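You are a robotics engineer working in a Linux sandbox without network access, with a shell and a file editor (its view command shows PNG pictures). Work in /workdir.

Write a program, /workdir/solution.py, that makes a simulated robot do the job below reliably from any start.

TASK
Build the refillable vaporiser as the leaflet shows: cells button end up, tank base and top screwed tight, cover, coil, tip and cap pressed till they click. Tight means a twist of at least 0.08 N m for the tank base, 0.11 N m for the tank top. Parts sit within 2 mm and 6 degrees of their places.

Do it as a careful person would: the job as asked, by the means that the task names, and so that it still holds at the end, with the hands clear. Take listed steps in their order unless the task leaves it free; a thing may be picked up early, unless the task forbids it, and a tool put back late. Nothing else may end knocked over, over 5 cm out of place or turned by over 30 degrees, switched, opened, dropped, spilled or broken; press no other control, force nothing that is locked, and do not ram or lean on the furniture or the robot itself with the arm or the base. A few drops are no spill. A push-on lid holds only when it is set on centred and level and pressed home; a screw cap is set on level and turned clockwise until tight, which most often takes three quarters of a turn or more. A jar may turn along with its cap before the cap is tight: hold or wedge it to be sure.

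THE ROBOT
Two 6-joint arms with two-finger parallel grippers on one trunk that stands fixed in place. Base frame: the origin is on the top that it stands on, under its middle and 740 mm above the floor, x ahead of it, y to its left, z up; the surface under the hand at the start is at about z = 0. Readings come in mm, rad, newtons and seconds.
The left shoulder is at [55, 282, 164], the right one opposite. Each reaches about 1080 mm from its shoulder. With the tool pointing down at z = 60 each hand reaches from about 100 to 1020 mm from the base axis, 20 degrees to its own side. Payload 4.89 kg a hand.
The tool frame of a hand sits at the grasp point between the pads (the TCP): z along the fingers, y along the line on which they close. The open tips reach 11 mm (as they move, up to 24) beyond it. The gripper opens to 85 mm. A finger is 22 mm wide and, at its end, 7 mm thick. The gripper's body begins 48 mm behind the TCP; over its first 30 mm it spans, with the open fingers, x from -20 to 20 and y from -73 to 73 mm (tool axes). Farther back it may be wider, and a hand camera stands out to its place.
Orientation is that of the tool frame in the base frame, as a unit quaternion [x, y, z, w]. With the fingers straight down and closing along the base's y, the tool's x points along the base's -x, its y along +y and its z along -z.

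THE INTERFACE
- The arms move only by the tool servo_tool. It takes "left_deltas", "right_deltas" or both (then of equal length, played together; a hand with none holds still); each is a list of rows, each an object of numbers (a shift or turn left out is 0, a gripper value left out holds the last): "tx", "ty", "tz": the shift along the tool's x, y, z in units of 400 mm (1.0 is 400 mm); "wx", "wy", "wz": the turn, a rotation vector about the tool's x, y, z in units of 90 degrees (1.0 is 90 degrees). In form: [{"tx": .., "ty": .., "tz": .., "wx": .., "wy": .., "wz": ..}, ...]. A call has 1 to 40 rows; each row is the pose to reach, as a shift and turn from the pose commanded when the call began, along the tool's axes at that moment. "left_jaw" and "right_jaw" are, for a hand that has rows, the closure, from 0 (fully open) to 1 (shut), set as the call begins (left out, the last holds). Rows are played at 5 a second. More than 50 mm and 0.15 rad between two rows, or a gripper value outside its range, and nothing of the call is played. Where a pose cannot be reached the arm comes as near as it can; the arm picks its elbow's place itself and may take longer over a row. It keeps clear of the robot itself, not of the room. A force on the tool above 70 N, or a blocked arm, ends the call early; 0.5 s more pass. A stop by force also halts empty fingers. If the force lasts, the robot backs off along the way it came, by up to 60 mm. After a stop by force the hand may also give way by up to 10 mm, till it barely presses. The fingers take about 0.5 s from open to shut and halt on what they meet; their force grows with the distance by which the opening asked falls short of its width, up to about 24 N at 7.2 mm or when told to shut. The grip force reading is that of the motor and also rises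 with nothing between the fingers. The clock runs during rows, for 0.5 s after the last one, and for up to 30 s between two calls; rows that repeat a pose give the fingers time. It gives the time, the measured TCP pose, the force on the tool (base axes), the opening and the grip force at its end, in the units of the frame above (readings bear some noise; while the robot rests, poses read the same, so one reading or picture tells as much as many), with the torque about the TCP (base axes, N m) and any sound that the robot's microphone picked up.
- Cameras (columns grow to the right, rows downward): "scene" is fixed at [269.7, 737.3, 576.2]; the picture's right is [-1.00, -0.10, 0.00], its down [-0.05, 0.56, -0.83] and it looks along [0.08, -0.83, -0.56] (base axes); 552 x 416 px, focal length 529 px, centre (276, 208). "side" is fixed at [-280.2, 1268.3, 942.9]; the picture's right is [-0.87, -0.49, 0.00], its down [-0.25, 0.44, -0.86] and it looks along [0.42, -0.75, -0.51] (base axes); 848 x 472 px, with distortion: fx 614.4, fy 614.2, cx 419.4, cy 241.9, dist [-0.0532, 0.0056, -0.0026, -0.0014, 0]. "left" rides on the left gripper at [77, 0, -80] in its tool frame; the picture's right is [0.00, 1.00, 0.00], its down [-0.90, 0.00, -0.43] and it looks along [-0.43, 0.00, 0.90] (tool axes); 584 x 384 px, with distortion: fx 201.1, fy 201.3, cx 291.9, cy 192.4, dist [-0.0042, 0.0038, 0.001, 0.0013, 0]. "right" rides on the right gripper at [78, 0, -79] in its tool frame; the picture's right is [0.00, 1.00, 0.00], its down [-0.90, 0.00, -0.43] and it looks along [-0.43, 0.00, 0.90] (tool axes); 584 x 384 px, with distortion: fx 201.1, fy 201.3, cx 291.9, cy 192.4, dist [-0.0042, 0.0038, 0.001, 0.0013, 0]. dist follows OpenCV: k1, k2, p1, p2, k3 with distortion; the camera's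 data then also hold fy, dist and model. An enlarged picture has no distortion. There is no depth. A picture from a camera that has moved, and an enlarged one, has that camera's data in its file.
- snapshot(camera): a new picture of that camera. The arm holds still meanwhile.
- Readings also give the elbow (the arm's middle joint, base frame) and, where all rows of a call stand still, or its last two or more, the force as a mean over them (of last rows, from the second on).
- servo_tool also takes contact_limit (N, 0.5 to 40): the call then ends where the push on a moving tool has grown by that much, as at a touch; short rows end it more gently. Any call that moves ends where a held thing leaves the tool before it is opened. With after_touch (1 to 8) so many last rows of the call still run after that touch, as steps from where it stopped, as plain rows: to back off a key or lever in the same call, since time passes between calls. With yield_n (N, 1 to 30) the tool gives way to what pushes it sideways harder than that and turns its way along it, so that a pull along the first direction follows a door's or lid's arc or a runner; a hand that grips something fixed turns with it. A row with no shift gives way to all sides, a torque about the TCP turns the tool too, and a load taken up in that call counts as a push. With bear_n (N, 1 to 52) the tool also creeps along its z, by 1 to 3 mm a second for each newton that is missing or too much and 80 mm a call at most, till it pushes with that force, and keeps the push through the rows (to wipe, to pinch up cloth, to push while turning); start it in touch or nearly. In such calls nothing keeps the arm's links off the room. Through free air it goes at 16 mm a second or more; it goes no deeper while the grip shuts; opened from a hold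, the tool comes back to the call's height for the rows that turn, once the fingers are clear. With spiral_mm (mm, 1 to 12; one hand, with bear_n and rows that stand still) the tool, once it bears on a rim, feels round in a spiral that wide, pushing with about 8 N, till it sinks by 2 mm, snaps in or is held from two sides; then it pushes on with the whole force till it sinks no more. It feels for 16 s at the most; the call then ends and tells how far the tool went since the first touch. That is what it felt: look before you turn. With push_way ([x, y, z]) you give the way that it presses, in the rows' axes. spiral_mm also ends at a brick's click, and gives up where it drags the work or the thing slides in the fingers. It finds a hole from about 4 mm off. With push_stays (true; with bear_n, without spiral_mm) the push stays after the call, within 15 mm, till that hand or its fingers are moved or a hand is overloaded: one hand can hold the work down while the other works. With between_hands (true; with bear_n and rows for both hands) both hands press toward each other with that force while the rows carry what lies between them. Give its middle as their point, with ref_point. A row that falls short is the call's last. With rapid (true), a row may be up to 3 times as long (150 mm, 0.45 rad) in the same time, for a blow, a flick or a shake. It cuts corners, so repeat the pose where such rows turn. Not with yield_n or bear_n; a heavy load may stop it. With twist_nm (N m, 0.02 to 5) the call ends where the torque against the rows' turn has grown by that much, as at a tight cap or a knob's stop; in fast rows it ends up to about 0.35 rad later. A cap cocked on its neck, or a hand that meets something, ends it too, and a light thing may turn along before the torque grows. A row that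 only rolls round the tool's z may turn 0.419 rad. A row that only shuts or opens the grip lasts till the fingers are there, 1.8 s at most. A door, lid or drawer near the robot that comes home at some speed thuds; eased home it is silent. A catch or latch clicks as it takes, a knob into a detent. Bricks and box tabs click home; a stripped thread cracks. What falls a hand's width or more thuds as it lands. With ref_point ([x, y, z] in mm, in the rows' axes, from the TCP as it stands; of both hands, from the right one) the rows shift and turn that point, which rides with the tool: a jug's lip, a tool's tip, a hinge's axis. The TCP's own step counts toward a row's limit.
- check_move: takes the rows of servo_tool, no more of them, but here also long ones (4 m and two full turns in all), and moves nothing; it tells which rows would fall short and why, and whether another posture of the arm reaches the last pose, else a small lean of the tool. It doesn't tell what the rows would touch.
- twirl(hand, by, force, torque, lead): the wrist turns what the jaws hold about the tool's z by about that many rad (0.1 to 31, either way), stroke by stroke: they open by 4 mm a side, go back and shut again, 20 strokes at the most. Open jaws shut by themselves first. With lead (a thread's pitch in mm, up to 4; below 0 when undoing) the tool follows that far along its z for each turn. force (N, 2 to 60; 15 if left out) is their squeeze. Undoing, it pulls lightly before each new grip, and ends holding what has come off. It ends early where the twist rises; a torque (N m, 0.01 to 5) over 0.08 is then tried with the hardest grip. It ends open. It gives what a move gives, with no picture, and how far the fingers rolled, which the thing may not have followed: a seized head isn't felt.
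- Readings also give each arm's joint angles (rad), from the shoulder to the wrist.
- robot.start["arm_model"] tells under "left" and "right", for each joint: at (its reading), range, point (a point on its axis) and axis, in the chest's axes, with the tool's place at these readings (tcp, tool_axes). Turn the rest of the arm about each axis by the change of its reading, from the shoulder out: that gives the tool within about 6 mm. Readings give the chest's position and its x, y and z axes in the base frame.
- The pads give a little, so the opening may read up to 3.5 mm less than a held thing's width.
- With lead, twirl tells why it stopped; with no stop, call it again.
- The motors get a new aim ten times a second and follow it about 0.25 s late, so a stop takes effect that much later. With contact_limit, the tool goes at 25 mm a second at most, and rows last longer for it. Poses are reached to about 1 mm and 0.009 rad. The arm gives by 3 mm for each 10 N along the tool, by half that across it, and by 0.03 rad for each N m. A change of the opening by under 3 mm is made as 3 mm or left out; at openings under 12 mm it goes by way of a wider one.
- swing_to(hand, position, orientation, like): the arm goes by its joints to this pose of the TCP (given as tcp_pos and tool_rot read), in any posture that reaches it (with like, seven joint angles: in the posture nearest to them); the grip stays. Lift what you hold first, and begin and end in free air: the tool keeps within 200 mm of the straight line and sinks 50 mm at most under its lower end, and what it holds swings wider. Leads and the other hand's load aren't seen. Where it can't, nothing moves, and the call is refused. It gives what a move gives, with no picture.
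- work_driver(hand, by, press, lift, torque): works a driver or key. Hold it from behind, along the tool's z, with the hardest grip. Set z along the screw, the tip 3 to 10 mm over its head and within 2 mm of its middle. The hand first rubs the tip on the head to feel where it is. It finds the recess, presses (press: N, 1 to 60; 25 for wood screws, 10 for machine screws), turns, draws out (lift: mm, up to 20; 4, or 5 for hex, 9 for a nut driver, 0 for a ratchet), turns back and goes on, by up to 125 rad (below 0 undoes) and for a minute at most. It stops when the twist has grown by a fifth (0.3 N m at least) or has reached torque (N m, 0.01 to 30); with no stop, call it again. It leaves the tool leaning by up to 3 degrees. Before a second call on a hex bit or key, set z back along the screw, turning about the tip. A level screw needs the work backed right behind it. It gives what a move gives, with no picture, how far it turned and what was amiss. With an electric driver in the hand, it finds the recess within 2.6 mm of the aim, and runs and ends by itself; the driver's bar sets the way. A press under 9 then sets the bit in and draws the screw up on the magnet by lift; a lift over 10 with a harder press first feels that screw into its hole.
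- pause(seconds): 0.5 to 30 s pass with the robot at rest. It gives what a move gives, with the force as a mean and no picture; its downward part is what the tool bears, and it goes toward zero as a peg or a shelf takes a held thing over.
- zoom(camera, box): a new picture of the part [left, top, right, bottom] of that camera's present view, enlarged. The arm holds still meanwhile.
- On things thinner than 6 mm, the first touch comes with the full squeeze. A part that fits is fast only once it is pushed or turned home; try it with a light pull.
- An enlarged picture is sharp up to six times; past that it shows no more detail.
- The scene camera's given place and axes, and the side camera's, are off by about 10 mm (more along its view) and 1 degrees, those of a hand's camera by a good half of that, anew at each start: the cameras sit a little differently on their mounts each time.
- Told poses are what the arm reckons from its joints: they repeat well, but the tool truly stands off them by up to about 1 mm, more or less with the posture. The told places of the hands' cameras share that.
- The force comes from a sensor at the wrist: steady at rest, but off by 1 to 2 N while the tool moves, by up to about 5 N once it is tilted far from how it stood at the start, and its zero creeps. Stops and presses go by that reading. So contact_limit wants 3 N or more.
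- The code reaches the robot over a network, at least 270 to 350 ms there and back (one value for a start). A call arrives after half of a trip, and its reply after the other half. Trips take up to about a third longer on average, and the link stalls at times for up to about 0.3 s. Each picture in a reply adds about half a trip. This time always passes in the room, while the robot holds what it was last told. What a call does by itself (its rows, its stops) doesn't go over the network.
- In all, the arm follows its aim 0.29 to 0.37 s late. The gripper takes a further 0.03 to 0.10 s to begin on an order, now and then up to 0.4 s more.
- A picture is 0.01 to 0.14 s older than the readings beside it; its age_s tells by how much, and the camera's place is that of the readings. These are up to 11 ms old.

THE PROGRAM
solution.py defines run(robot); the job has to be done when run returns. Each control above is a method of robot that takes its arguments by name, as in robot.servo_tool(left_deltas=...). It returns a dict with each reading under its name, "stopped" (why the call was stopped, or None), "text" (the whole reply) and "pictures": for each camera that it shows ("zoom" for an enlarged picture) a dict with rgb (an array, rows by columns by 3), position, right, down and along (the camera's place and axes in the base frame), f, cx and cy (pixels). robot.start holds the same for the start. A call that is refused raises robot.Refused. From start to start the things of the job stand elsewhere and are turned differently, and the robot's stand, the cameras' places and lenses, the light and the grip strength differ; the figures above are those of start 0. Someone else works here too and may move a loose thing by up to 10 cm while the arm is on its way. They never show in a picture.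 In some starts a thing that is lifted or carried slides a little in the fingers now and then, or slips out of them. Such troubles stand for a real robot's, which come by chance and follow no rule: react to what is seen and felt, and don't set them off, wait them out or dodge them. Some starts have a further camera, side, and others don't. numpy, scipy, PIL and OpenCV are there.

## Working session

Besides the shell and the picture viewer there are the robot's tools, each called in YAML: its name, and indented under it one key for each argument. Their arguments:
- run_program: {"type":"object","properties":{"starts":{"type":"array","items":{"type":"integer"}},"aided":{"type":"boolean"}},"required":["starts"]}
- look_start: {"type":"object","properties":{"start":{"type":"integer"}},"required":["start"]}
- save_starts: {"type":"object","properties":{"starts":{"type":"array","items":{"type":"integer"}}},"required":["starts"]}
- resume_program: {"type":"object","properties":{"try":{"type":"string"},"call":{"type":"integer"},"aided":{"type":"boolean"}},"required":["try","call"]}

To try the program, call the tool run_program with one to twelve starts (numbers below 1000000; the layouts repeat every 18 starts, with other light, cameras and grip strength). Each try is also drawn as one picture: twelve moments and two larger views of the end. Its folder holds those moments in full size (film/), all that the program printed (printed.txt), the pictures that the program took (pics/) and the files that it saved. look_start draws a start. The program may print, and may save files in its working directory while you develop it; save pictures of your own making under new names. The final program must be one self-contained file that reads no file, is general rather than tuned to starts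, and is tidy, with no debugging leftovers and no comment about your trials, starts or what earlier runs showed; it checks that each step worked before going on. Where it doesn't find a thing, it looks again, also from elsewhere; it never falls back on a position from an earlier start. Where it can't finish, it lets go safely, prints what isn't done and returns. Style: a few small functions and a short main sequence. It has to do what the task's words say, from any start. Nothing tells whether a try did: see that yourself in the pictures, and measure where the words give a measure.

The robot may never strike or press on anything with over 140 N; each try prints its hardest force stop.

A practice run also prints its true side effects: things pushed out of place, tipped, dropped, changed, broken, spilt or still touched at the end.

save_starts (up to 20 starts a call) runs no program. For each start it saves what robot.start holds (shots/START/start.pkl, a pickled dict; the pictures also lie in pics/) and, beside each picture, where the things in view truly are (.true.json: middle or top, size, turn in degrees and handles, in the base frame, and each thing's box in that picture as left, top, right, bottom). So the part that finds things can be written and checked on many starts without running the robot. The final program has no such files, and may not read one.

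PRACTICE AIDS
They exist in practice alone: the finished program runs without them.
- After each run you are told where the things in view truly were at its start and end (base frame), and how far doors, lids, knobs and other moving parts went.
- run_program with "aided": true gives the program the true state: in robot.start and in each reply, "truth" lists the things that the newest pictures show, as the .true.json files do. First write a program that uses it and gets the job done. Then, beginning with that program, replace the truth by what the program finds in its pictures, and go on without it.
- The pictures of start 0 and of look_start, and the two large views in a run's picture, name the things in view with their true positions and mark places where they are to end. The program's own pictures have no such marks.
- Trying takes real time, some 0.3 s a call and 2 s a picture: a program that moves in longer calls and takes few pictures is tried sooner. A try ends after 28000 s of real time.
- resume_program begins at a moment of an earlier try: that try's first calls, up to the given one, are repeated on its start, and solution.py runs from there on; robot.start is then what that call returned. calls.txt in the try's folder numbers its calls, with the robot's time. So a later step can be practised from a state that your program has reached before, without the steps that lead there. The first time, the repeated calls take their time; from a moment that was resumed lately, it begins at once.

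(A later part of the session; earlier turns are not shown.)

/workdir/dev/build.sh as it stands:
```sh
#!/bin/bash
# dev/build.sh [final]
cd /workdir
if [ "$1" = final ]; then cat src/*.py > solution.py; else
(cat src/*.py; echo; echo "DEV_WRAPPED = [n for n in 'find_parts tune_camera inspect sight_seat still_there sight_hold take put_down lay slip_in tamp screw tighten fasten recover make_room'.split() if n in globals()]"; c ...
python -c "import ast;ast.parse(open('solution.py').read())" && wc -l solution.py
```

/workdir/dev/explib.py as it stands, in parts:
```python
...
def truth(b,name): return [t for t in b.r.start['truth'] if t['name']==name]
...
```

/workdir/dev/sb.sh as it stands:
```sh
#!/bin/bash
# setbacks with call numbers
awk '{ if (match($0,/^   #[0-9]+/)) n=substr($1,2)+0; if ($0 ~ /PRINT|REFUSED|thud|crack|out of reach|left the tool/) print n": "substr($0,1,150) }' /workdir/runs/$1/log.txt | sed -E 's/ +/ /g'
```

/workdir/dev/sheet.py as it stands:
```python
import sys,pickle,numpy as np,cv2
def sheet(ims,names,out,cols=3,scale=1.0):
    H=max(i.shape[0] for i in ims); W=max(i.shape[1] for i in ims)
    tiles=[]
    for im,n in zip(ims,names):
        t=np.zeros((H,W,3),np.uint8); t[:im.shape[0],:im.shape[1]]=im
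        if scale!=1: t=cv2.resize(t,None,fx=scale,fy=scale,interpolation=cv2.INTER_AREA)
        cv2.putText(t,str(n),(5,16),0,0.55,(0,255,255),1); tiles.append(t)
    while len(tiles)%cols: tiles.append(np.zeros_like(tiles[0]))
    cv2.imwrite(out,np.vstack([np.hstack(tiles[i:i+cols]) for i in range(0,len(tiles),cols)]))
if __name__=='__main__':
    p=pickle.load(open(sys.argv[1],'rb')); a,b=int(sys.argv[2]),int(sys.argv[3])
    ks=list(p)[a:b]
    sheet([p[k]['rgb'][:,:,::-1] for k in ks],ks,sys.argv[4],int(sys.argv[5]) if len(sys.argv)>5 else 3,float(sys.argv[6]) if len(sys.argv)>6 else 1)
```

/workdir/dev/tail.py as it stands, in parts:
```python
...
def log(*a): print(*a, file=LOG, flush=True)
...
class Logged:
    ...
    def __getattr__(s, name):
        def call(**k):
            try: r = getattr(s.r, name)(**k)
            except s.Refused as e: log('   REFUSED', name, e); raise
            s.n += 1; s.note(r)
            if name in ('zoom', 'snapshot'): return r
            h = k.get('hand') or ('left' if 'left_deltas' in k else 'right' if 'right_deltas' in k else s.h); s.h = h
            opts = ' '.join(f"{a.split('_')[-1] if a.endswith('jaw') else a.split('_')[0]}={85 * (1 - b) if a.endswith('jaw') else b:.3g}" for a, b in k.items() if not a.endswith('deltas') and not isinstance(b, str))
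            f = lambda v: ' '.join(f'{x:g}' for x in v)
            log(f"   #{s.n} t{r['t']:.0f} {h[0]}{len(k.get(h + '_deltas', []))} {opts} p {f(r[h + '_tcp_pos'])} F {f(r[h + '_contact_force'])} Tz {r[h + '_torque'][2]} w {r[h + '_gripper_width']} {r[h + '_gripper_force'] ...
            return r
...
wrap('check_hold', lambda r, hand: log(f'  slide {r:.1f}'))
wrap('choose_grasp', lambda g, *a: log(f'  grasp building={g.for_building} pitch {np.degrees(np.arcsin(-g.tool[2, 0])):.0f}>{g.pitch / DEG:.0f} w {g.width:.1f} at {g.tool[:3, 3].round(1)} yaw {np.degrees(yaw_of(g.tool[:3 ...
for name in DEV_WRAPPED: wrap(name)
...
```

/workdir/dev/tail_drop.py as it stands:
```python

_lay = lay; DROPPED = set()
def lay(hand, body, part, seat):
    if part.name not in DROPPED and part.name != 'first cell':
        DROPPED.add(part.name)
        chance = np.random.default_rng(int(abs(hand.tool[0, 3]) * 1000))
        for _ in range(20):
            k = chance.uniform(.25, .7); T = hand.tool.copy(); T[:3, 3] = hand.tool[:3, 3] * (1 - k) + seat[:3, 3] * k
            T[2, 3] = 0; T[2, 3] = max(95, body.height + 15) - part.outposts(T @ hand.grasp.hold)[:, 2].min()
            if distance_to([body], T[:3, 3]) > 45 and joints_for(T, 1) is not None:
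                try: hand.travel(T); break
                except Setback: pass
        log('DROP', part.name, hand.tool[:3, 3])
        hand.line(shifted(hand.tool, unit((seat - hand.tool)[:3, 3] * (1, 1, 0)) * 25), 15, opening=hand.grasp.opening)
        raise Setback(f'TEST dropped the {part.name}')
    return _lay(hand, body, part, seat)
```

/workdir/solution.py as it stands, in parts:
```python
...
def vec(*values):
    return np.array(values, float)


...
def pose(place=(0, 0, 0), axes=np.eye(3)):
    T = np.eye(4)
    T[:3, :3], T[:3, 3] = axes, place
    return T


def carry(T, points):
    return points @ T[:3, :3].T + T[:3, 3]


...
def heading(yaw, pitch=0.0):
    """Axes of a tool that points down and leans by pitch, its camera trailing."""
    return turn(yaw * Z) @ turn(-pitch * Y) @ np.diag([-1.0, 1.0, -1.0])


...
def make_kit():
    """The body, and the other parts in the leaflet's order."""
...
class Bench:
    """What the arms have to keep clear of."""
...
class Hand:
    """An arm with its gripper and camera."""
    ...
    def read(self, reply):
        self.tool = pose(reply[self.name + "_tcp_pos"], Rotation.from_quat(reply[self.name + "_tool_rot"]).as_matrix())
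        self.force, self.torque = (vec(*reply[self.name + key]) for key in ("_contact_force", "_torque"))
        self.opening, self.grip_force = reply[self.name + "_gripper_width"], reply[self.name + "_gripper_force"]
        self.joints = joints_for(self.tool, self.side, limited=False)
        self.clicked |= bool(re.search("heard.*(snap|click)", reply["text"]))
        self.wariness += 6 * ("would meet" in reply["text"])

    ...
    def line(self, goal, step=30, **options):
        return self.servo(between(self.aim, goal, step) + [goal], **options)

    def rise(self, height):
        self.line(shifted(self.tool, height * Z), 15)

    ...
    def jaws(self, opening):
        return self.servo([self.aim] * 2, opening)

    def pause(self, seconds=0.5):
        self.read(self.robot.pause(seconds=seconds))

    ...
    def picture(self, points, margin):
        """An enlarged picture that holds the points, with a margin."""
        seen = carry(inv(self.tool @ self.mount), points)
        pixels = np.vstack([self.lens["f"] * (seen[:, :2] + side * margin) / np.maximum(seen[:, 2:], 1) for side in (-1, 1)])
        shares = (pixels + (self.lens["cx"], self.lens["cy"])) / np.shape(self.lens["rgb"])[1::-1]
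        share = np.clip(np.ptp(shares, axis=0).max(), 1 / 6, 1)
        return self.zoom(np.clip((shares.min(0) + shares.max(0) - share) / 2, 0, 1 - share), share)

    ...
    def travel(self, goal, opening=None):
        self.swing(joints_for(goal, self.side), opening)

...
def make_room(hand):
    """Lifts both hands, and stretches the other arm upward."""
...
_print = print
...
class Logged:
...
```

```bash
cd /workdir; sed -i "s/wrap('choose_grasp', lambda g, \*a: /wrap('choose_grasp', lambda g, *a, **k: /" dev/tail.py; dev/build.sh; cat dev/tail_drop.py >> solution.py; rm -rf runs/031_*; df -h /workdir | tail -1
```

```text
1718 solution.py
/dev/vda        252G  4.6G   77G   6% /
```

run_program:
  starts: [8,13,15]
  aided: true

```text
start 8: the program crashed; ended at 146 s after 74 calls; force stops 0; side effects: none; picture: runs/032_start8/film.png
truly, at the start (base frame, mm): vaporiser body middle [186.0, 156.0, 38.0], turned 126.0 degrees; battery cell middle [338.0, 213.0, 33.0], turned -79.0 degrees; battery cell middle [98.0, 59.0, 33.0], turned 161.0 degrees; air ring middle [234.0, -79.0, 17.0], turned -90.0 degrees; seal ring middle [234.0, -131.0, 16.0], turned -90.0 degrees; tank tube middle [247.0, 336.0, 13.0], turned 142.0 degrees; cell cover middle [189.0, 36.0, 8.0], turned -138.0 degrees; tank base middle [148.0, -43.0, 15.0], turned -57.0 degrees; heating coil middle [48.0, 114.0, 6.0], turned -63.0 degrees; tank top middle [126.0, -107.0, 12.0], turned 49.0 degrees; drip tip middle [198.0, -214.0, 8.0], turned -9.0 degrees; dust cap middle [424.0, -186.0, 7.0], turned 96.0 degrees; leaflet middle [508.0, 87.0, 133.0], turned -95.0 degrees; dosing plunger middle [284.0, 406.0, 63.0], turned -90.0 degrees; dosing plunger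 middle [284.0, 450.0, 63.0], turned -90.0 degrees; leaflet middle [508.0, 665.0, 133.0], turned -90.0 degrees
truly, at the end (base frame, mm): vaporiser body middle [186.0, 156.0, 38.0], turned 126.0 degrees; battery cell middle [338.0, 213.0, 33.0], turned -79.0 degrees; battery cell middle [98.0, 59.0, 33.0], turned 161.0 degrees; air ring middle [234.0, -79.0, 17.0], turned -90.0 degrees; seal ring middle [234.0, -131.0, 16.0], turned -90.0 degrees; tank tube middle [247.0, 336.0, 13.0], turned 142.0 degrees; cell cover middle [189.0, 36.0, 8.0], turned -138.0 degrees; tank base middle [148.0, -43.0, 15.0], turned -57.0 degrees; heating coil middle [48.0, 114.0, 6.0], turned -63.0 degrees; tank top middle [126.0, -107.0, 12.0], turned 49.0 degrees; drip tip middle [198.0, -214.0, 8.0], turned -9.0 degrees; dust cap middle [424.0, -186.0, 7.0], turned 96.0 degrees; thumb nut middle [194.0, 415.0, 9.0], turned -90.0 degrees; dosing plunger middle [284.0, 406.0, 63.0], turned -90.0 degrees; leaflet middle [508.0, 87.0, 133.0], turned -95.0 degrees; dosing plunger middle [284.0, 450.0, 63.0], turned -90.0 degrees
Traceback (most recent call last):
  File "solution.py", line 1716, in run
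    try: _run(robot)
         ~~~~^^^^^^^
  File "solution.py", line 1625, in run
    if not build_in(hand, body, part):
           ~~~~~~~~^^^^^^^^^^^^^^^^^^
  File "solution.py", line 1598, in build_in
    advance(hand, body, part)
    ~~~~~~~^^^^^^^^^^^^^^^^^^
  File "solution.py", line 1573, in advance
    if fetch(hand, part):
       ~~~~~^^^^^^^^^^^^
  File "solution.py", line 1538, in fetch
    grasp = choose_grasp(hand, part)
  File "solution.py", line 1688, in g
    try: r = f(*a, **k)
             ~^^^^^^^^^
  File "solution.py", line 1141, in choose_grasp
    if part is not hand.bench.parts[0] and (grasp := upright_grasp(hand, part, least)) and within_reach(grasp):
                                                                                           ~~~~~~~~~~~~^^^^^^^
  File "solution.py", line 1136, in within_reach
    verdict = not checked or hand.may_go(raised_over(grasp.tool, grasp.opening, part.top()), grasp.tool, grasp.opening)
                             ~~~~~~~~~~~^^^^^^^^^^^^^^^^^^^^^^^^^^^^^^^^^^^^^^^^^^^^^^^^^^^^^^^^^^^^^^^^^^^^^^^^^^^^^^^
  File "solution.py", line 989, in may_go
    return "short" not in self.robot.check_move(**{self.name + "_deltas": self.rows(poses[-40:])})["text"]
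                          ~~~~~~~~~~~~~~~~~~~~~^^^^^^^^^^^^^^^^^^^^^^^^^^^^^^^^^^^^^^^^^^^^^^^^^^^
  File "solution.py", line 1666, in call
    log(f"   #{s.n} t{r['t']:.0f} {h[0]}{len(k.get(h + '_deltas', []))} {opts} p {f(r[h + '_tcp_pos'])} F {f(r[h + '_contact_force'])} Tz {r[h + '_torque'][2]} w {r[h + '_gripper_width']} {r[h + '_gripper_force']} {re.sub(r'[(].*?[)]: |the force on the tool |; the commanded pose[^|]*', '', extra(r).replace("hand out of reach, approached as far as the arm can", "SHORT"))[:130]}")
                      ~^^^^^
KeyError: 't'

start 13: the program crashed; ended at 142 s after 73 calls; force stops 0; side effects: none; picture: runs/032_start13/film.png
truly, at the start (base frame, mm): vaporiser body middle [146.0, 162.0, 38.0], turned -122.0 degrees; battery cell middle [324.0, 183.0, 33.0], turned -22.0 degrees; battery cell middle [230.0, 37.0, 33.0], turned 166.0 degrees; air ring middle [234.0, -129.0, 17.0], turned -90.0 degrees; seal ring middle [234.0, -181.0, 16.0], turned -90.0 degrees; tank tube middle [67.0, -92.0, 13.0], turned -34.0 degrees; cell cover middle [341.0, 278.0, 8.0], turned -141.0 degrees; tank base middle [144.0, -321.0, 15.0], turned -63.0 degrees; heating coil middle [206.0, -48.0, 6.0], turned -129.0 degrees; tank top middle [284.0, -45.0, 12.0], turned -86.0 degrees; drip tip middle [173.0, 44.0, 8.0], turned 41.0 degrees; dust cap middle [131.0, 57.0, 7.0], turned -89.0 degrees; leaflet middle [505.0, 41.0, 133.0], turned -90.0 degrees; dosing plunger middle [284.0, 356.0, 63.0], turned -90.0 degrees; dosing plunger middle [284.0, 400.0, 63.0], turned -90.0 degrees; dosing plunger middle [284.0, 444.0, 63.0], turned -90.0 degrees
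truly, at the end (base frame, mm): vaporiser body middle [146.0, 162.0, 38.0], turned -122.0 degrees; battery cell middle [324.0, 183.0, 33.0], turned -22.0 degrees; battery cell middle [230.0, 37.0, 33.0], turned 166.0 degrees; air ring middle [234.0, -129.0, 17.0], turned -90.0 degrees; seal ring middle [234.0, -181.0, 16.0], turned -90.0 degrees; tank tube middle [67.0, -92.0, 13.0], turned -34.0 degrees; cell cover middle [341.0, 278.0, 8.0], turned -141.0 degrees; tank base middle [144.0, -321.0, 15.0], turned -63.0 degrees; heating coil middle [206.0, -48.0, 6.0], turned -129.0 degrees; tank top middle [284.0, -45.0, 12.0], turned -86.0 degrees; drip tip middle [173.0, 44.0, 8.0], turned 41.0 degrees; dust cap middle [131.0, 57.0, 7.0], turned -89.0 degrees; dosing plunger middle [284.0, 356.0, 63.0], turned -90.0 degrees; leaflet middle [505.0, 41.0, 133.0], turned -90.0 degrees; dosing plunger middle [284.0, 400.0, 63.0], turned -90.0 degrees; thumb nut middle [194.0, 365.0, 9.0], turned -90.0 degrees
Traceback (most recent call last):
  File "solution.py", line 1716, in run
    try: _run(robot)
         ~~~~^^^^^^^
  File "solution.py", line 1625, in run
    if not build_in(hand, body, part):
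           ~~~~~~~~^^^^^^^^^^^^^^^^^^
  File "solution.py", line 1598, in build_in
    advance(hand, body, part)
    ~~~~~~~^^^^^^^^^^^^^^^^^^
  File "solution.py", line 1573, in advance
    if fetch(hand, part):
       ~~~~~^^^^^^^^^^^^
  File "solution.py", line 1538, in fetch
    grasp = choose_grasp(hand, part)
  File "solution.py", line 1688, in g
    try: r = f(*a, **k)
             ~^^^^^^^^^
  File "solution.py", line 1141, in choose_grasp
    if part is not hand.bench.parts[0] and (grasp := upright_grasp(hand, part, least)) and within_reach(grasp):
                                                                                           ~~~~~~~~~~~~^^^^^^^
  File "solution.py", line 1136, in within_reach
    verdict = not checked or hand.may_go(raised_over(grasp.tool, grasp.opening, part.top()), grasp.tool, grasp.opening)
                             ~~~~~~~~~~~^^^^^^^^^^^^^^^^^^^^^^^^^^^^^^^^^^^^^^^^^^^^^^^^^^^^^^^^^^^^^^^^^^^^^^^^^^^^^^^
  File "solution.py", line 989, in may_go
    return "short" not in self.robot.check_move(**{self.name + "_deltas": self.rows(poses[-40:])})["text"]
                          ~~~~~~~~~~~~~~~~~~~~~^^^^^^^^^^^^^^^^^^^^^^^^^^^^^^^^^^^^^^^^^^^^^^^^^^^
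  File "solution.py", line 1666, in call
    log(f"   #{s.n} t{r['t']:.0f} {h[0]}{len(k.get(h + '_deltas', []))} {opts} p {f(r[h + '_tcp_pos'])} F {f(r[h + '_contact_force'])} Tz {r[h + '_torque'][2]} w {r[h + '_gripper_width']} {r[h + '_gripper_force']} {re.sub(r'[(].*?[)]: |the force on the tool |; the commanded pose[^|]*', '', extra(r).replace("hand out of reach, approached as far as the arm can", "SHORT"))[:130]}")
                      ~^^^^^
KeyError: 't'

start 15: the program crashed; ended at 142 s after 73 calls; force stops 0; side effects: none; picture: runs/032_start15/film.png
truly, at the start (base frame, mm): vaporiser body middle [219.0, -21.0, 38.0], turned -122.0 degrees; battery cell middle [206.0, 216.0, 33.0], turned -77.0 degrees; battery cell middle [194.0, -168.0, 33.0], turned -82.0 degrees; air ring middle [284.0, -179.0, 17.0], turned -90.0 degrees; seal ring middle [284.0, -231.0, 16.0], turned -90.0 degrees; tank tube middle [408.0, -24.0, 13.0], turned 26.0 degrees; cell cover middle [124.0, 88.0, 8.0], turned 2.0 degrees; tank base middle [225.0, -274.0, 15.0], turned -87.0 degrees; heating coil middle [349.0, -344.0, 6.0], turned 128.0 degrees; tank top middle [291.0, -91.0, 12.0], turned 75.0 degrees; drip tip middle [392.0, -113.0, 8.0], turned 84.0 degrees; dust cap middle [354.0, -18.0, 7.0], turned 106.0 degrees; leaflet middle [573.0, -31.0, 133.0], turned -94.0 degrees; dosing plunger middle [334.0, 306.0, 63.0], turned -90.0 degrees; dosing plunger middle [334.0, 350.0, 63.0], turned -90.0 degrees; dosing plunger middle [334.0, 394.0, 63.0], turned -90.0 degrees
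truly, at the end (base frame, mm): vaporiser body middle [219.0, -21.0, 38.0], turned -122.0 degrees; battery cell middle [206.0, 216.0, 33.0], turned -77.0 degrees; battery cell middle [194.0, -168.0, 33.0], turned -82.0 degrees; air ring middle [284.0, -179.0, 17.0], turned -90.0 degrees; seal ring middle [284.0, -231.0, 16.0], turned -90.0 degrees; tank tube middle [408.0, -24.0, 13.0], turned 26.0 degrees; cell cover middle [124.0, 88.0, 8.0], turned 2.0 degrees; tank base middle [225.0, -274.0, 15.0], turned -87.0 degrees; heating coil middle [349.0, -344.0, 6.0], turned 128.0 degrees; tank top middle [291.0, -91.0, 12.0], turned 75.0 degrees; drip tip middle [392.0, -113.0, 8.0], turned 84.0 degrees; dust cap middle [354.0, -18.0, 7.0], turned 106.0 degrees; leaflet middle [573.0, -31.0, 133.0], turned -94.0 degrees
Traceback (most recent call last):
  File "solution.py", line 1716, in run
    try: _run(robot)
         ~~~~^^^^^^^
  File "solution.py", line 1625, in run
    if not build_in(hand, body, part):
           ~~~~~~~~^^^^^^^^^^^^^^^^^^
  File "solution.py", line 1598, in build_in
    advance(hand, body, part)
    ~~~~~~~^^^^^^^^^^^^^^^^^^
  File "solution.py", line 1573, in advance
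    if fetch(hand, part):
       ~~~~~^^^^^^^^^^^^
  File "solution.py", line 1538, in fetch
    grasp = choose_grasp(hand, part)
  File "solution.py", line 1688, in g
    try: r = f(*a, **k)
             ~^^^^^^^^^
  File "solution.py", line 1141, in choose_grasp
    if part is not hand.bench.parts[0] and (grasp := upright_grasp(hand, part, least)) and within_reach(grasp):
                                                                                           ~~~~~~~~~~~~^^^^^^^
  File "solution.py", line 1136, in within_reach
    verdict = not checked or hand.may_go(raised_over(grasp.tool, grasp.opening, part.top()), grasp.tool, grasp.opening)
                             ~~~~~~~~~~~^^^^^^^^^^^^^^^^^^^^^^^^^^^^^^^^^^^^^^^^^^^^^^^^^^^^^^^^^^^^^^^^^^^^^^^^^^^^^^^
  File "solution.py", line 989, in may_go
    return "short" not in self.robot.check_move(**{self.name + "_deltas": self.rows(poses[-40:])})["text"]
                          ~~~~~~~~~~~~~~~~~~~~~^^^^^^^^^^^^^^^^^^^^^^^^^^^^^^^^^^^^^^^^^^^^^^^^^^^
  File "solution.py", line 1666, in call
    log(f"   #{s.n} t{r['t']:.0f} {h[0]}{len(k.get(h + '_deltas', []))} {opts} p {f(r[h + '_tcp_pos'])} F {f(r[h + '_contact_force'])} Tz {r[h + '_torque'][2]} w {r[h + '_gripper_width']} {r[h + '_gripper_force']} {re.sub(r'[(].*?[)]: |the force on the tool |; the commanded pose[^|]*', '', extra(r).replace("hand out of reach, approached as far as the arm can", "SHORT"))[:130]}")
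                      ~^^^^^
KeyError: 't'
```

```bash
cd /workdir; python - <<'E'
s=open('dev/tail.py').read()
s=s.replace("""            if name in ('zoom', 'snapshot'): return r
""","""            if name in ('zoom', 'snapshot'): return r
            if name == 'check_move': log(f'   #{s.n} check_move', r['text'][:150].replace('\\n', ' ')); return r
""")
open('dev/tail.py','w').write(s)
E
dev/build.sh; cat dev/tail_drop.py >> solution.py; rm -rf runs/032_*
```

```text
1719 solution.py
```

run_program:
  starts: [8]
  aided: true

```text
start 8: the program ran to its end; ended at 3392 s after 1763 calls; force stops 0; side effects: none; picture: runs/033_start8/film.png
truly, at the start (base frame, mm): vaporiser body middle [186.0, 156.0, 38.0], turned 126.0 degrees; battery cell middle [338.0, 213.0, 33.0], turned -79.0 degrees; battery cell middle [98.0, 59.0, 33.0], turned 161.0 degrees; air ring middle [234.0, -79.0, 17.0], turned -90.0 degrees; seal ring middle [234.0, -131.0, 16.0], turned -90.0 degrees; tank tube middle [247.0, 336.0, 13.0], turned 142.0 degrees; cell cover middle [189.0, 36.0, 8.0], turned -138.0 degrees; tank base middle [148.0, -43.0, 15.0], turned -57.0 degrees; heating coil middle [48.0, 114.0, 6.0], turned -63.0 degrees; tank top middle [126.0, -107.0, 12.0], turned 49.0 degrees; drip tip middle [198.0, -214.0, 8.0], turned -9.0 degrees; dust cap middle [424.0, -186.0, 7.0], turned 96.0 degrees; leaflet middle [508.0, 87.0, 133.0], turned -95.0 degrees; dosing plunger middle [284.0, 406.0, 63.0], turned -90.0 degrees; dosing plunger middle [284.0, 450.0, 63.0], turned -90.0 degrees; leaflet middle [508.0, 665.0, 133.0], turned -90.0 degrees
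truly, at the end (base frame, mm): vaporiser body middle [186.0, 155.0, 38.0], turned 125.0 degrees; battery cell middle [189.0, 151.0, 39.0], turned -104.0 degrees; battery cell middle [202.0, 132.0, 39.0], turned 45.0 degrees; air ring middle [172.0, 176.0, 89.0], turned -176.0 degrees; seal ring middle [236.0, 114.0, 2.0], turned -100.0 degrees; tank tube middle [247.0, 336.0, 13.0], turned 142.0 degrees; cell cover middle [195.0, 142.0, 68.0], turned -56.0 degrees; tank base middle [172.0, 176.0, 87.0], turned 7.0 degrees; heating coil middle [172.0, 176.0, 106.0], turned -117.0 degrees; tank top middle [126.0, -107.0, 12.0], turned 49.0 degrees; drip tip middle [198.0, -214.0, 8.0], turned -9.0 degrees; dust cap middle [424.0, -186.0, 7.0], turned 96.0 degrees; dosing plunger middle [284.0, 406.0, 63.0], turned -90.0 degrees; leaflet middle [508.0, 87.0, 133.0], turned -95.0 degrees; thumb nut middle [194.0, 415.0, 9.0], turned -90.0 degrees; dosing plunger middle [284.0, 450.0, 63.0], turned -90.0 degrees
Setback: TEST dropped the second cell
Setback: TEST dropped the cover
Setback: TEST dropped the tank base
Setback: TEST dropped the air ring
Setback: the left arm fell short: stopped in row 3 (left hand): the held thing left the tool; the commanded pose is now the measured one
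Setback: the left arm fell short: stopped in row 20 (left hand): the held thing left the tool; the commanded pose is now the measured one
Setback: the air ring is not on its seat
Setback: TEST dropped the coil
Setback: the coil is not where it was seen
Setback: the coil is not where it was seen
Setback: the coil is not where it was seen
Setback: TEST dropped the seal ring
Setback: the fingers missed the seal ring
Setback: the seal ring has slipped out
Setback: the fingers missed the seal ring
Setback: the seal ring has slipped out
Setback: the fingers missed the seal ring
Setback: the fingers missed the seal ring
Setback: the seal ring has slipped out
Setback: the fingers missed the seal ring
Setback: the fingers missed the seal ring
Not done: seal ring, tube, tank top, drip tip, dust cap
```

```bash
cd /workdir; dev/sb.sh 033_start8; grep -E "jaw=27.3" -B3 -A2 runs/033_start8/log.txt | sed -E 's/ +/ /g' | cut -c1-130 | head -42
```

```text
111: PRINT Setback: TEST dropped the second cell
236: #236 t462 l3 jaw=44 p 191.9 87 122.7 F 0.2 0.1 -0.5 Tz 0.01 w 44.0 0.1 heard: thud
236: PRINT Setback: TEST dropped the cover
322: #322 t632 l3 jaw=37 p 155.4 38.3 134.9 F 0.2 0.8 -0.4 Tz 0.02 w 36.9 0.1 heard: thud
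322: PRINT Setback: TEST dropped the tank base
436: #436 t882 l3 jaw=42.6 p 205 37.8 141.9 F 0.4 0.1 0.1 Tz 0.01 w 42.4 0.1 heard: thud
436: PRINT Setback: TEST dropped the air ring
493: #493 t988 l20 p 214.8 9 130 F 0.6 0.4 -0.7 Tz 0.01 w 21.2 0.0 stopped in row 3 the held thing left the tool
493: PRINT Setback: the left arm fell short: stopped in row 3 (left hand): the held thing left the tool; the commanded pose is now the measured one
550: #550 t1094 l20 p 171 176.3 141.1 F 0.1 0.2 -0.1 Tz 0.01 w 21.2 0.1 stopped in row 20 the held thing left the tool
550: PRINT Setback: the left arm fell short: stopped in row 20 (left hand): the held thing left the tool; the commanded pose is now the measured one
561: PRINT Setback: the air ring is not on its seat
714: #714 t1406 l3 jaw=24 p 245.5 96.5 154 F -0.1 -0.2 -0.5 Tz 0.02 w 23.6 0.1 heard: thud
714: PRINT Setback: TEST dropped the coil
797: PRINT Setback: the coil is not where it was seen
844: PRINT Setback: the coil is not where it was seen
891: PRINT Setback: the coil is not where it was seen
1223: #1223 t2369 l3 jaw=40.8 p 205.4 6.6 156.6 F 0.1 0.9 -0.8 Tz -0.01 w 41.2 0.1 heard: thud
1223: PRINT Setback: TEST dropped the seal ring
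1279: PRINT Setback: the fingers missed the seal ring
1334: PRINT Setback: the seal ring has slipped out
1390: PRINT Setback: the fingers missed the seal ring
1445: PRINT Setback: the seal ring has slipped out
1501: PRINT Setback: the fingers missed the seal ring
1556: PRINT Setback: the fingers missed the seal ring
1611: PRINT Setback: the seal ring has slipped out
1667: PRINT Setback: the fingers missed the seal ring
1722: PRINT Setback: the fingers missed the seal ring
1762: PRINT Not done: seal ring, tube, tank top, drip tip, dust cap
SIGHT_HOLD seal ring cpu 588
 fit k[216] sight_hold seal ring borne 0.45 moved [-0.04 -0.17 -0.26] 0.2deg -> [ 233.6 -131.8 14.3] yaw 0.0 z[-0.0, 0.003, 1.0] (
 fit k[217] sight_hold seal ring borne 0.48 moved [-0.12 -0.17 -0.03] 0.7deg -> [ 233.6 -132. 14.5] yaw 0.0 z[-0.0, 0.025, 1.0] (v
 #1220 t2363 l2 jaw=27.3 p 233.8 -131.3 36.9 F -0.9 0.3 -0.9 Tz -0.01 w 28.4 5.6 
 #1221 t2365 l3 p 233.9 -131.6 56.6 F -0.5 0.3 -1.6 Tz -0.02 w 28.4 5.8 
 #1222 t2368 l9 p 210.6 -18 156.9 F -0.8 0.1 -0.6 Tz 0.0 w 28.4 5.6 
--
SIGHT_HOLD seal ring cpu 620
 fit k[226] sight_hold seal ring borne 0.47 moved [-0.01 -0.13 -0.15] 0.8deg -> [210.3 -18.2 0.1] yaw 0.0 z[-0.003, 0.013, 1.0] (v
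 fit k[227] sight_hold seal ring borne 0.41 moved [ 0.06 -0.17 0.46] 0.5deg -> [210.2 -17.6 -1.5] yaw 0.1 z[0.027, -0.1, 0.995] (v
 #1278 t2475 l2 jaw=27.3 p 210.4 -18 24.1 F -0.1 1.9 3.1 Tz -0.01 w 27.2 0.6 
 #1279 t2476 l2 jaw=40.8 p 210.5 -18.1 22.9 F 0.2 1 -0.7 Tz -0.01 w 41.2 0.1 
PRINT Setback: the fingers missed the seal ring
--
SIGHT_HOLD seal ring cpu 649
 fit k[236] sight_hold seal ring borne 0.49 moved [ 0. -0.28 0.28] 0.6deg -> [210.5 -18.2 -0.3] yaw 0.0 z[-0.003, 0.011, 1.0] (vs 
 fit k[237] sight_hold seal ring borne 0.50 moved [-0.01 -0.29 -0.21] 0.6deg -> [210.5 -18.2 -0.3] yaw 0.0 z[-0.003, 0.01, 1.0] (v
 #1333 t2580 l2 jaw=27.3 p 210.2 -18.8 24 F -1.7 1.7 2.6 Tz -0.01 w 27.6 1.2 
 #1334 t2582 l3 p 210 -17.7 42.2 F -1 1 -0.5 Tz -0.01 w 27.2 0.1 
PRINT Setback: the seal ring has slipped out
--
SIGHT_HOLD seal ring cpu 678
 fit k[246] sight_hold seal ring borne 0.46 moved [-0.03 -0.08 -0.04] 0.6deg -> [210.3 -17.7 0. ] yaw 0.0 z[-0.003, 0.009, 1.0] (v
 fit k[247] sight_hold seal ring borne 0.46 moved [-0.03 -0.07 -0.54] 0.5deg -> [210.3 -17.7 0. ] yaw 0.0 z[-0.002, 0.009, 1.0] (v
 #1389 t2688 l2 jaw=27.3 p 210.3 -17.9 24 F -1.2 2.7 2.7 Tz 0.04 w 27.2 0.2 
 #1390 t2689 l2 jaw=40.8 p 210.3 -18.1 23 F -0.2 1.6 -1.8 Tz 0.01 w 41.2 0.1 
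PRINT Setback: the fingers missed the seal ring
--
SIGHT_HOLD seal ring cpu 705
 fit k[256] sight_hold seal ring borne 0.50 moved [-0.01 0.38 0.11] 0.5deg -> [210. -17.7 -0.1] yaw 0.0 z[-0.002, 0.008, 1.0] (vs 
 fit k[257] sight_hold seal ring borne 0.34 moved [-0.09 0.28 0.07] 1.2deg -> [209.9 -16.7 -1.4] yaw 0.2 z[0.044, -0.165, 0.985] (
 #1444 t2791 l2 jaw=27.3 p 210.5 -17.8 23.8 F -0.4 2 2.8 Tz -0.03 w 27.6 1.0 
 #1445 t2793 l3 p 210.1 -17.3 42.3 F -0.7 1.5 -1.4 Tz -0.02 w 27.2 0.1 
PRINT Setback: the seal ring has slipped out
--
SIGHT_HOLD seal ring cpu 731
 fit k[266] sight_hold seal ring borne 0.50 moved [-0. -0.17 0.25] 0.7deg -> [210.1 -17.2 -0.3] yaw 0.0 z[-0.0, 0.012, 1.0] (vs tr
 fit k[267] sight_hold seal ring borne 0.49 moved [-0. -0.17 -0.23] 0.6deg -> [210.1 -17.2 -0.3] yaw 0.0 z[-0.0, 0.011, 1.0] (vs t
 #1500 t2894 l2 jaw=27.3 p 210.1 -17.8 24.1 F -1.5 1 1.3 Tz -0.02 w 27.6 0.2 
 #1501 t2896 l2 jaw=40.8 p 210.1 -17.8 22.9 F -1 0.7 -0.1 Tz -0.01 w 40.4 0.0 
PRINT Setback: the fingers missed the seal ring
--
```

```bash
cd /workdir; cat > dev/tail_seal.py <<'E'

def run(robot):
    robot = Logged(robot); STATE['robot'] = robot; STATE['in'] = ['x']
    body, *parts = make_kit(); bench = Bench([body]); bench.tint = vec(-.5, .05)
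    hand, other = Hand(robot, "left", bench), Hand(robot, "right", bench); hand.other, other.other = other, hand
    make_room(hand)
    c = vec(*robot.truth['seal ring'][-1][1]['centre']); R = heading(0)
    hand.travel(pose(c + 130 * Z, R), 41)
    def shot(name):
        v = hand.picture(carry(hand.tool, vec((0, 0, 22))), 22); cv2.imwrite(name + '.jpg', v.rgb[:, :, ::-1])
    def trial(c, zs, widths, tag):
        for z in zs:
            for w in widths:
                hand.line(pose(vec(*c[:2], z), R), 6); hand.jaws(w); hand.pause()
                _print(tag, 'z', z, 'ask', w, 'at', hand.tool[2, 3], 'Fz', hand.force[2], 'w', hand.opening, hand.grip_force)
                if w == widths[-1]: shot(f'{tag}{z}')
                hand.jaws(41)
    trial(c, (41, 40, 39, 38, 37), (27.3,), 'post')
    hand.jaws(27.3); hand.line(pose(c + 130 * Z, R)); c = vec(210, -18, 0); hand.line(pose(c + 130 * Z, R)); hand.line(pose(c + 30 * Z, R)); hand.line(pose(c + 24 * Z, R), 2)
    _print('held', hand.opening, hand.grip_force, hand.force); shot('held'); hand.jaws(41); shot('open')
    trial(c, (27, 26, 25, 24, 22.5), (27.3, 25), 'bench')
    for w in (26, 24.5, 23):
        hand.line(pose(c + 24 * Z, R), 6); hand.jaws(w); a = hand.opening, hand.grip_force; hand.rise(20); _print('lift', w, a, hand.opening, hand.grip_force); shot(f'lift{w}')
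        hand.line(pose(c + 24.5 * Z, R), 4); hand.jaws(41)
E
dev/build.sh; cat dev/tail_seal.py >> solution.py
```

```text
1719 solution.py
```

run_program:
  starts: [8]
  aided: true

```text
start 8: the program ran to its end; ended at 153 s after 101 calls; force stops 0; side effects: none; picture: runs/034_start8/film.png
truly, at the start (base frame, mm): vaporiser body middle [186.0, 156.0, 38.0], turned 126.0 degrees; battery cell middle [338.0, 213.0, 33.0], turned -79.0 degrees; battery cell middle [98.0, 59.0, 33.0], turned 161.0 degrees; air ring middle [234.0, -79.0, 17.0], turned -90.0 degrees; seal ring middle [234.0, -131.0, 16.0], turned -90.0 degrees; tank tube middle [247.0, 336.0, 13.0], turned 142.0 degrees; cell cover middle [189.0, 36.0, 8.0], turned -138.0 degrees; tank base middle [148.0, -43.0, 15.0], turned -57.0 degrees; heating coil middle [48.0, 114.0, 6.0], turned -63.0 degrees; tank top middle [126.0, -107.0, 12.0], turned 49.0 degrees; drip tip middle [198.0, -214.0, 8.0], turned -9.0 degrees; dust cap middle [424.0, -186.0, 7.0], turned 96.0 degrees; leaflet middle [508.0, 87.0, 133.0], turned -95.0 degrees; dosing plunger middle [284.0, 406.0, 63.0], turned -90.0 degrees; dosing plunger middle [284.0, 450.0, 63.0], turned -90.0 degrees; leaflet middle [508.0, 665.0, 133.0], turned -90.0 degrees
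truly, at the end (base frame, mm): vaporiser body middle [186.0, 156.0, 38.0], turned 126.0 degrees; battery cell middle [338.0, 213.0, 33.0], turned -79.0 degrees; battery cell middle [98.0, 59.0, 33.0], turned 161.0 degrees; air ring middle [234.0, -79.0, 17.0], turned -90.0 degrees; seal ring middle [236.0, -136.0, 15.0], turned -97.0 degrees; tank tube middle [247.0, 336.0, 13.0], turned 142.0 degrees; cell cover middle [189.0, 36.0, 8.0], turned -138.0 degrees; tank base middle [148.0, -43.0, 15.0], turned -57.0 degrees; heating coil middle [48.0, 114.0, 6.0], turned -63.0 degrees; tank top middle [126.0, -107.0, 12.0], turned 49.0 degrees; drip tip middle [198.0, -214.0, 8.0], turned -9.0 degrees; dust cap middle [424.0, -186.0, 7.0], turned 96.0 degrees; leaflet middle [508.0, 87.0, 133.0], turned -95.0 degrees; dosing plunger middle [284.0, 406.0, 63.0], turned -90.0 degrees; thumb nut middle [194.0, 415.0, 9.0], turned -90.0 degrees
post z 41 ask 27.3 at 41.2 Fz 1.9 w 27.2 0.4
post z 40 ask 27.3 at 40.0 Fz 0.6 w 27.2 0.1
post z 39 ask 27.3 at 39.2 Fz 0.1 w 27.2 0.0
post z 38 ask 27.3 at 38.1 Fz 0.0 w 27.2 0.1
post z 37 ask 27.3 at 37.1 Fz 0.1 w 27.2 0.6
held 27.2 0.1 [-0.5  1.2 -0.3]
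bench z 27 ask 27.3 at 27.0 Fz -0.6 w 27.2 0.0
bench z 27 ask 25 at 27.0 Fz -0.2 w 25.2 0.2
bench z 26 ask 27.3 at 26.2 Fz -0.7 w 27.2 0.1
bench z 26 ask 25 at 25.5 Fz 0.2 w 24.8 0.0
bench z 25 ask 27.3 at 25.0 Fz -1.1 w 26.8 0.2
bench z 25 ask 25 at 24.6 Fz -0.5 w 25.2 0.0
bench z 24 ask 27.3 at 24.2 Fz -0.3 w 26.8 0.0
bench z 24 ask 25 at 24.3 Fz 1.0 w 24.8 0.0
bench z 22.5 ask 27.3 at 24.1 Fz 4.5 w 27.6 0.1
bench z 22.5 ask 25 at 24.1 Fz 6.1 w 24.8 0.0
lift 26 (25.6, 0.2) 25.6 0.0
lift 24.5 (24.8, 0.1) 24.8 0.1
lift 23 (23.6, 0.0) 23.6 0.0
```

```bash
cd /workdir; python - <<'E'
import sys,cv2,glob
sys.path.insert(0,'dev')
from sheet import sheet
fs=[f'runs/034_start8/post{z}.jpg' for z in (41,40,39,38,37)]
sheet([cv2.imread(f) for f in fs],[f.split('/')[-1] for f in fs],'/tmp/v.png',3,.7)
E
head -12 runs/034_start8/log.txt | cut -c1-150
```

```text
MAKE_ROOM cpu 0
   #1 t1 l2  p 567.3 350.1 359.8 F 0.4 0.9 -0.9 Tz 0.0 w 85.2 0.2 
   #2 t3 r2  p 542.3 -143.1 370.9 F -0.1 -0.1 -0.2 Tz 0.0 w 85.2 0.0 
   #3 t12 r40  p -81.4 -188.3 1179.1 F 0.3 2.4 -1.1 Tz 0.0 w 85.2 0.1 
   #4 t13 r1  p -81.4 -188 1179 F 0.4 2.5 -0.8 Tz 0.02 w 85.2 0.2 
   #5 t18 l22 jaw=41 p 233.9 -131.1 145.7 F -0.2 1.1 -0.1 Tz 0.02 w 40.8 0.1 
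   #6 t23 l19  p 234.3 -131.2 40.7 F 0 0 0 Tz 0.02 w 40.8 0.0 
   #7 t25 l2 jaw=27.3 p 234.3 -131.3 41.2 F -0.1 -0.1 1.8 Tz 0.02 w 27.2 0.5 
   #8 t26 l0 seconds=0.5 p 234.3 -131.3 41.2 F 0.1 0 1.9 Tz 0.02 w 27.2 0.4 
   #10 t28 l2 jaw=41 p 234.2 -131.1 40.9 F -0.1 0.3 0.2 Tz 0.01 w 41.2 0.1 
   #11 t30 l2  p 234.3 -131.1 39.9 F 0.2 0.8 0.2 Tz 0.01 w 41.2 0.0 
   #12 t31 l2 jaw=27.3 p 234.3 -131.1 39.9 F -0.4 0.6 0.4 Tz 0.02 w 27.2 0.1 
```

View /tmp/v.png

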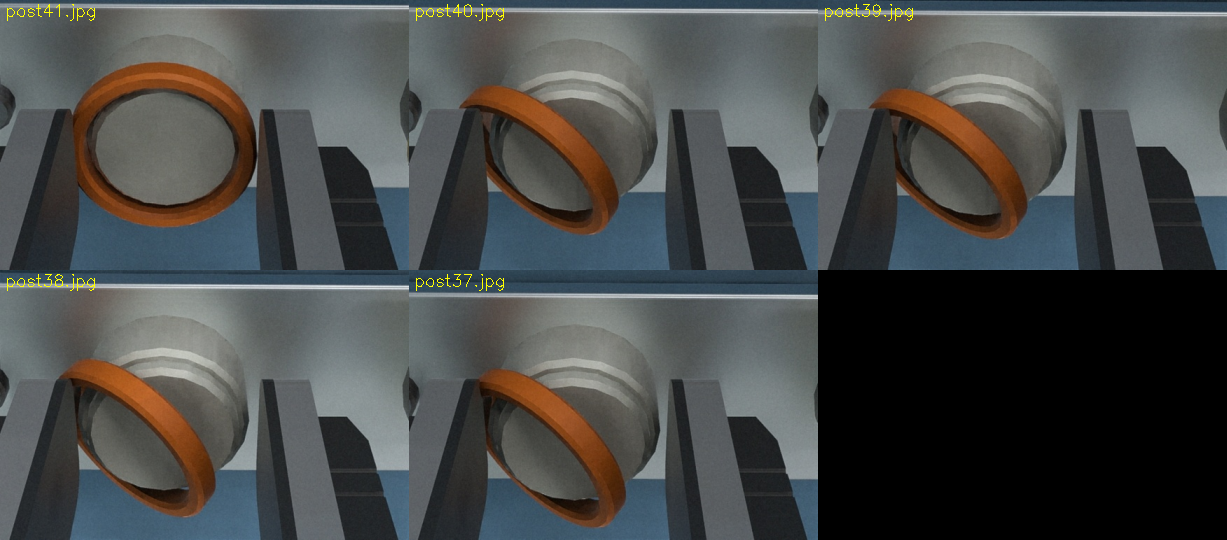

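```bash
cd /workdir; sed -i "s/trial(c, (41, 40, 39, 38, 37), (27.3,), 'post')/trial(c, (38, 37), (27.3,), 'post')/; s/trial(c, (27, 26, 25, 24, 22.5), (27.3, 25), 'bench')/trial(c, (24, 22.5, 21), (27.3, 25), 'bench')/" dev/tail_seal.py; dev/build.sh; cat dev/tail_seal.py >> solution.py; rm -rf runs/034*
```

```text
1719 solution.py
```

run_program:
  starts: [8]
  aided: true

```text
start 8: the program ran to its end; ended at 113 s after 68 calls; force stops 0; side effects: w tank seal is still touched; picture: runs/035_start8/film.png
truly, at the start (base frame, mm): vaporiser body middle [186.0, 156.0, 38.0], turned 126.0 degrees; battery cell middle [338.0, 213.0, 33.0], turned -79.0 degrees; battery cell middle [98.0, 59.0, 33.0], turned 161.0 degrees; air ring middle [234.0, -79.0, 17.0], turned -90.0 degrees; seal ring middle [234.0, -131.0, 16.0], turned -90.0 degrees; tank tube middle [247.0, 336.0, 13.0], turned 142.0 degrees; cell cover middle [189.0, 36.0, 8.0], turned -138.0 degrees; tank base middle [148.0, -43.0, 15.0], turned -57.0 degrees; heating coil middle [48.0, 114.0, 6.0], turned -63.0 degrees; tank top middle [126.0, -107.0, 12.0], turned 49.0 degrees; drip tip middle [198.0, -214.0, 8.0], turned -9.0 degrees; dust cap middle [424.0, -186.0, 7.0], turned 96.0 degrees; leaflet middle [508.0, 87.0, 133.0], turned -95.0 degrees; dosing plunger middle [284.0, 406.0, 63.0], turned -90.0 degrees; dosing plunger middle [284.0, 450.0, 63.0], turned -90.0 degrees; leaflet middle [508.0, 665.0, 133.0], turned -90.0 degrees
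truly, at the end (base frame, mm): vaporiser body middle [186.0, 156.0, 38.0], turned 126.0 degrees; battery cell middle [338.0, 213.0, 33.0], turned -79.0 degrees; battery cell middle [98.0, 59.0, 33.0], turned 161.0 degrees; air ring middle [234.0, -79.0, 17.0], turned -90.0 degrees; seal ring middle [211.0, -11.0, 7.0], turned -103.0 degrees; tank tube middle [247.0, 336.0, 13.0], turned 142.0 degrees; cell cover middle [94.0, 7.0, 8.0], turned -133.0 degrees; tank base middle [148.0, -43.0, 15.0], turned -57.0 degrees; heating coil middle [48.0, 114.0, 6.0], turned -63.0 degrees; tank top middle [126.0, -107.0, 12.0], turned 49.0 degrees; drip tip middle [198.0, -214.0, 8.0], turned -9.0 degrees; dust cap middle [424.0, -186.0, 7.0], turned 96.0 degrees; leaflet middle [508.0, 87.0, 133.0], turned -95.0 degrees; dosing plunger middle [284.0, 406.0, 63.0], turned -90.0 degrees; thumb nut middle [194.0, 415.0, 9.0], turned -90.0 degrees
post z 38 ask 27.3 at 37.9 Fz 0.9 w 28.4 4.4
post z 37 ask 27.3 at 37.0 Fz 0.8 w 28.4 4.5
held 28.4 4.3 [-0.1  0.7  0.8]
bench z 24 ask 27.3 at 24.2 Fz -0.3 w 27.2 0.1
bench z 24 ask 25 at 24.1 Fz -0.6 w 25.6 1.1
bench z 22.5 ask 27.3 at 24.0 Fz 3.1 w 28.1 1.7
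bench z 22.5 ask 25 at 24.1 Fz 6.1 w 24.8 0.8
bench z 21 ask 27.3 at 24.0 Fz 9.8 w 27.6 0.5
bench z 21 ask 25 at 24.0 Fz 18.4 w 24.0 5.0
lift 26 (26.4, 0.7) 26.0 0.0
lift 24.5 (24.8, 1.2) 24.4 0.0
lift 23 (23.2, 0.0) 23.2 0.0
```

```bash
cd /workdir; python - <<'E'
import sys,cv2,glob
sys.path.insert(0,'dev')
from sheet import sheet
fs=[f'runs/035_start8/{z}.jpg' for z in 'post38 held open bench24 bench22.5 bench21'.split()]
sheet([cv2.imread(f) for f in fs],[f.split('/')[-1] for f in fs],'/tmp/v.png',3,.7)
E
```

```text
(no output)
```

View /tmp/v.png

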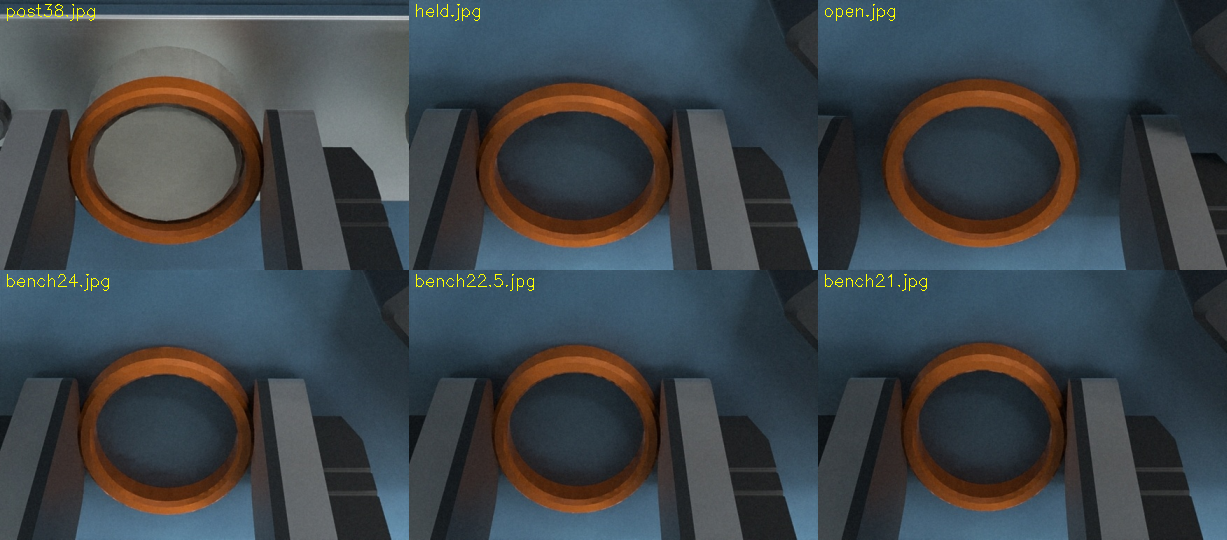

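```bash
cd /workdir; python - <<'E'
import sys,cv2,glob
sys.path.insert(0,'dev')
from sheet import sheet
fs=[f'runs/035_start8/{z}.jpg' for z in 'lift26 lift24.5 lift23'.split()]
sheet([cv2.imread(f) for f in fs],[f.split('/')[-1] for f in fs],'/tmp/v.png',3,.7)
E
tail -22 runs/035_start8/log.txt | cut -c1-150
```

```text
   #43 t74 l2 jaw=27.3 p 210.4 -19.6 24 F -1.3 1.5 9.8 Tz 0.02 w 27.6 0.6 
   #44 t76 l0 seconds=0.5 p 210.4 -19.6 24 F -1.2 1.6 9.8 Tz 0.01 w 27.6 0.5 
   #45 t78 l2 jaw=41 p 210.3 -19.3 23.6 F -0.7 3.4 -2.2 Tz 0.04 w 41.6 0.1 
   #46 t80 l2  p 210.4 -18 23.1 F 1.5 1.6 13.9 Tz 0.03 w 37.6 1.7 
   #47 t81 l2 jaw=25 p 210.1 -17.8 24 F -1.9 2.1 18.2 Tz 0.02 w 24.0 4.8 
   #48 t83 l0 seconds=0.5 p 210.1 -17.8 24 F -2 2.2 18.4 Tz 0.03 w 24.0 5.0 
   #50 t85 l2 jaw=41 p 210.2 -17.7 23.6 F 0.2 2.5 -1.7 Tz 0.02 w 41.2 0.0 
   #51 t87 l2  p 210.2 -17.5 22.4 F 2.1 2 9.3 Tz 0.02 w 41.6 0.0 
   #52 t89 l2 jaw=26 p 209.8 -18.4 23.8 F -1.8 0.9 14.9 Tz 0.02 w 26.4 0.7 
   #53 t91 l3  p 209.7 -17.5 38.2 F 0.2 0.8 -0.4 Tz 0.01 w 26.0 0.0 
   #55 t93 l5  p 209.6 -18 25.7 F 0.7 -0.1 2.6 Tz 0.02 w 26.0 0.2 
   #56 t95 l2 jaw=41 p 209.5 -17.7 24.9 F -0.3 1.6 -1.1 Tz 0.02 w 41.2 0.1 
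   #57 t96 l2  p 209.6 -17.6 24.4 F 0.2 1.2 1 Tz 0.04 w 41.2 0.0 
   #58 t98 l2 jaw=24.5 p 209.8 -18.5 24.5 F 0.2 0.2 0.1 Tz 0.03 w 24.8 1.2 
   #59 t100 l3  p 209.4 -18.3 44.6 F 0.1 0.4 -0.7 Tz 0.0 w 24.4 0.0 
   #61 t102 l7  p 209.6 -18.2 26.2 F 0.3 -0.6 3.7 Tz 0.01 w 24.4 1.1 
   #62 t104 l2 jaw=41 p 209.4 -17.7 26.5 F -0.7 1.4 0.5 Tz 0.02 w 41.2 0.1 
   #63 t106 l2  p 210.5 -17.5 23.3 F -0.2 2.3 0.2 Tz 0.03 w 41.2 0.1 
   #64 t107 l2 jaw=23 p 210.7 -17.8 24.2 F -0.5 0.1 2.5 Tz 0.01 w 23.2 0.0 
   #65 t109 l3  p 210.6 -17.7 43.6 F 0.4 0.6 -0.1 Tz 0.01 w 23.2 0.0 
   #67 t112 l6  p 209.5 -18.8 24.5 F 0.1 0.2 0.6 Tz 0.02 w 23.2 0.1 
   #68 t113 l2 jaw=41 p 209.5 -18.1 23.7 F -0.2 2.3 -1.7 Tz 0.04 w 41.2 0.0 
```

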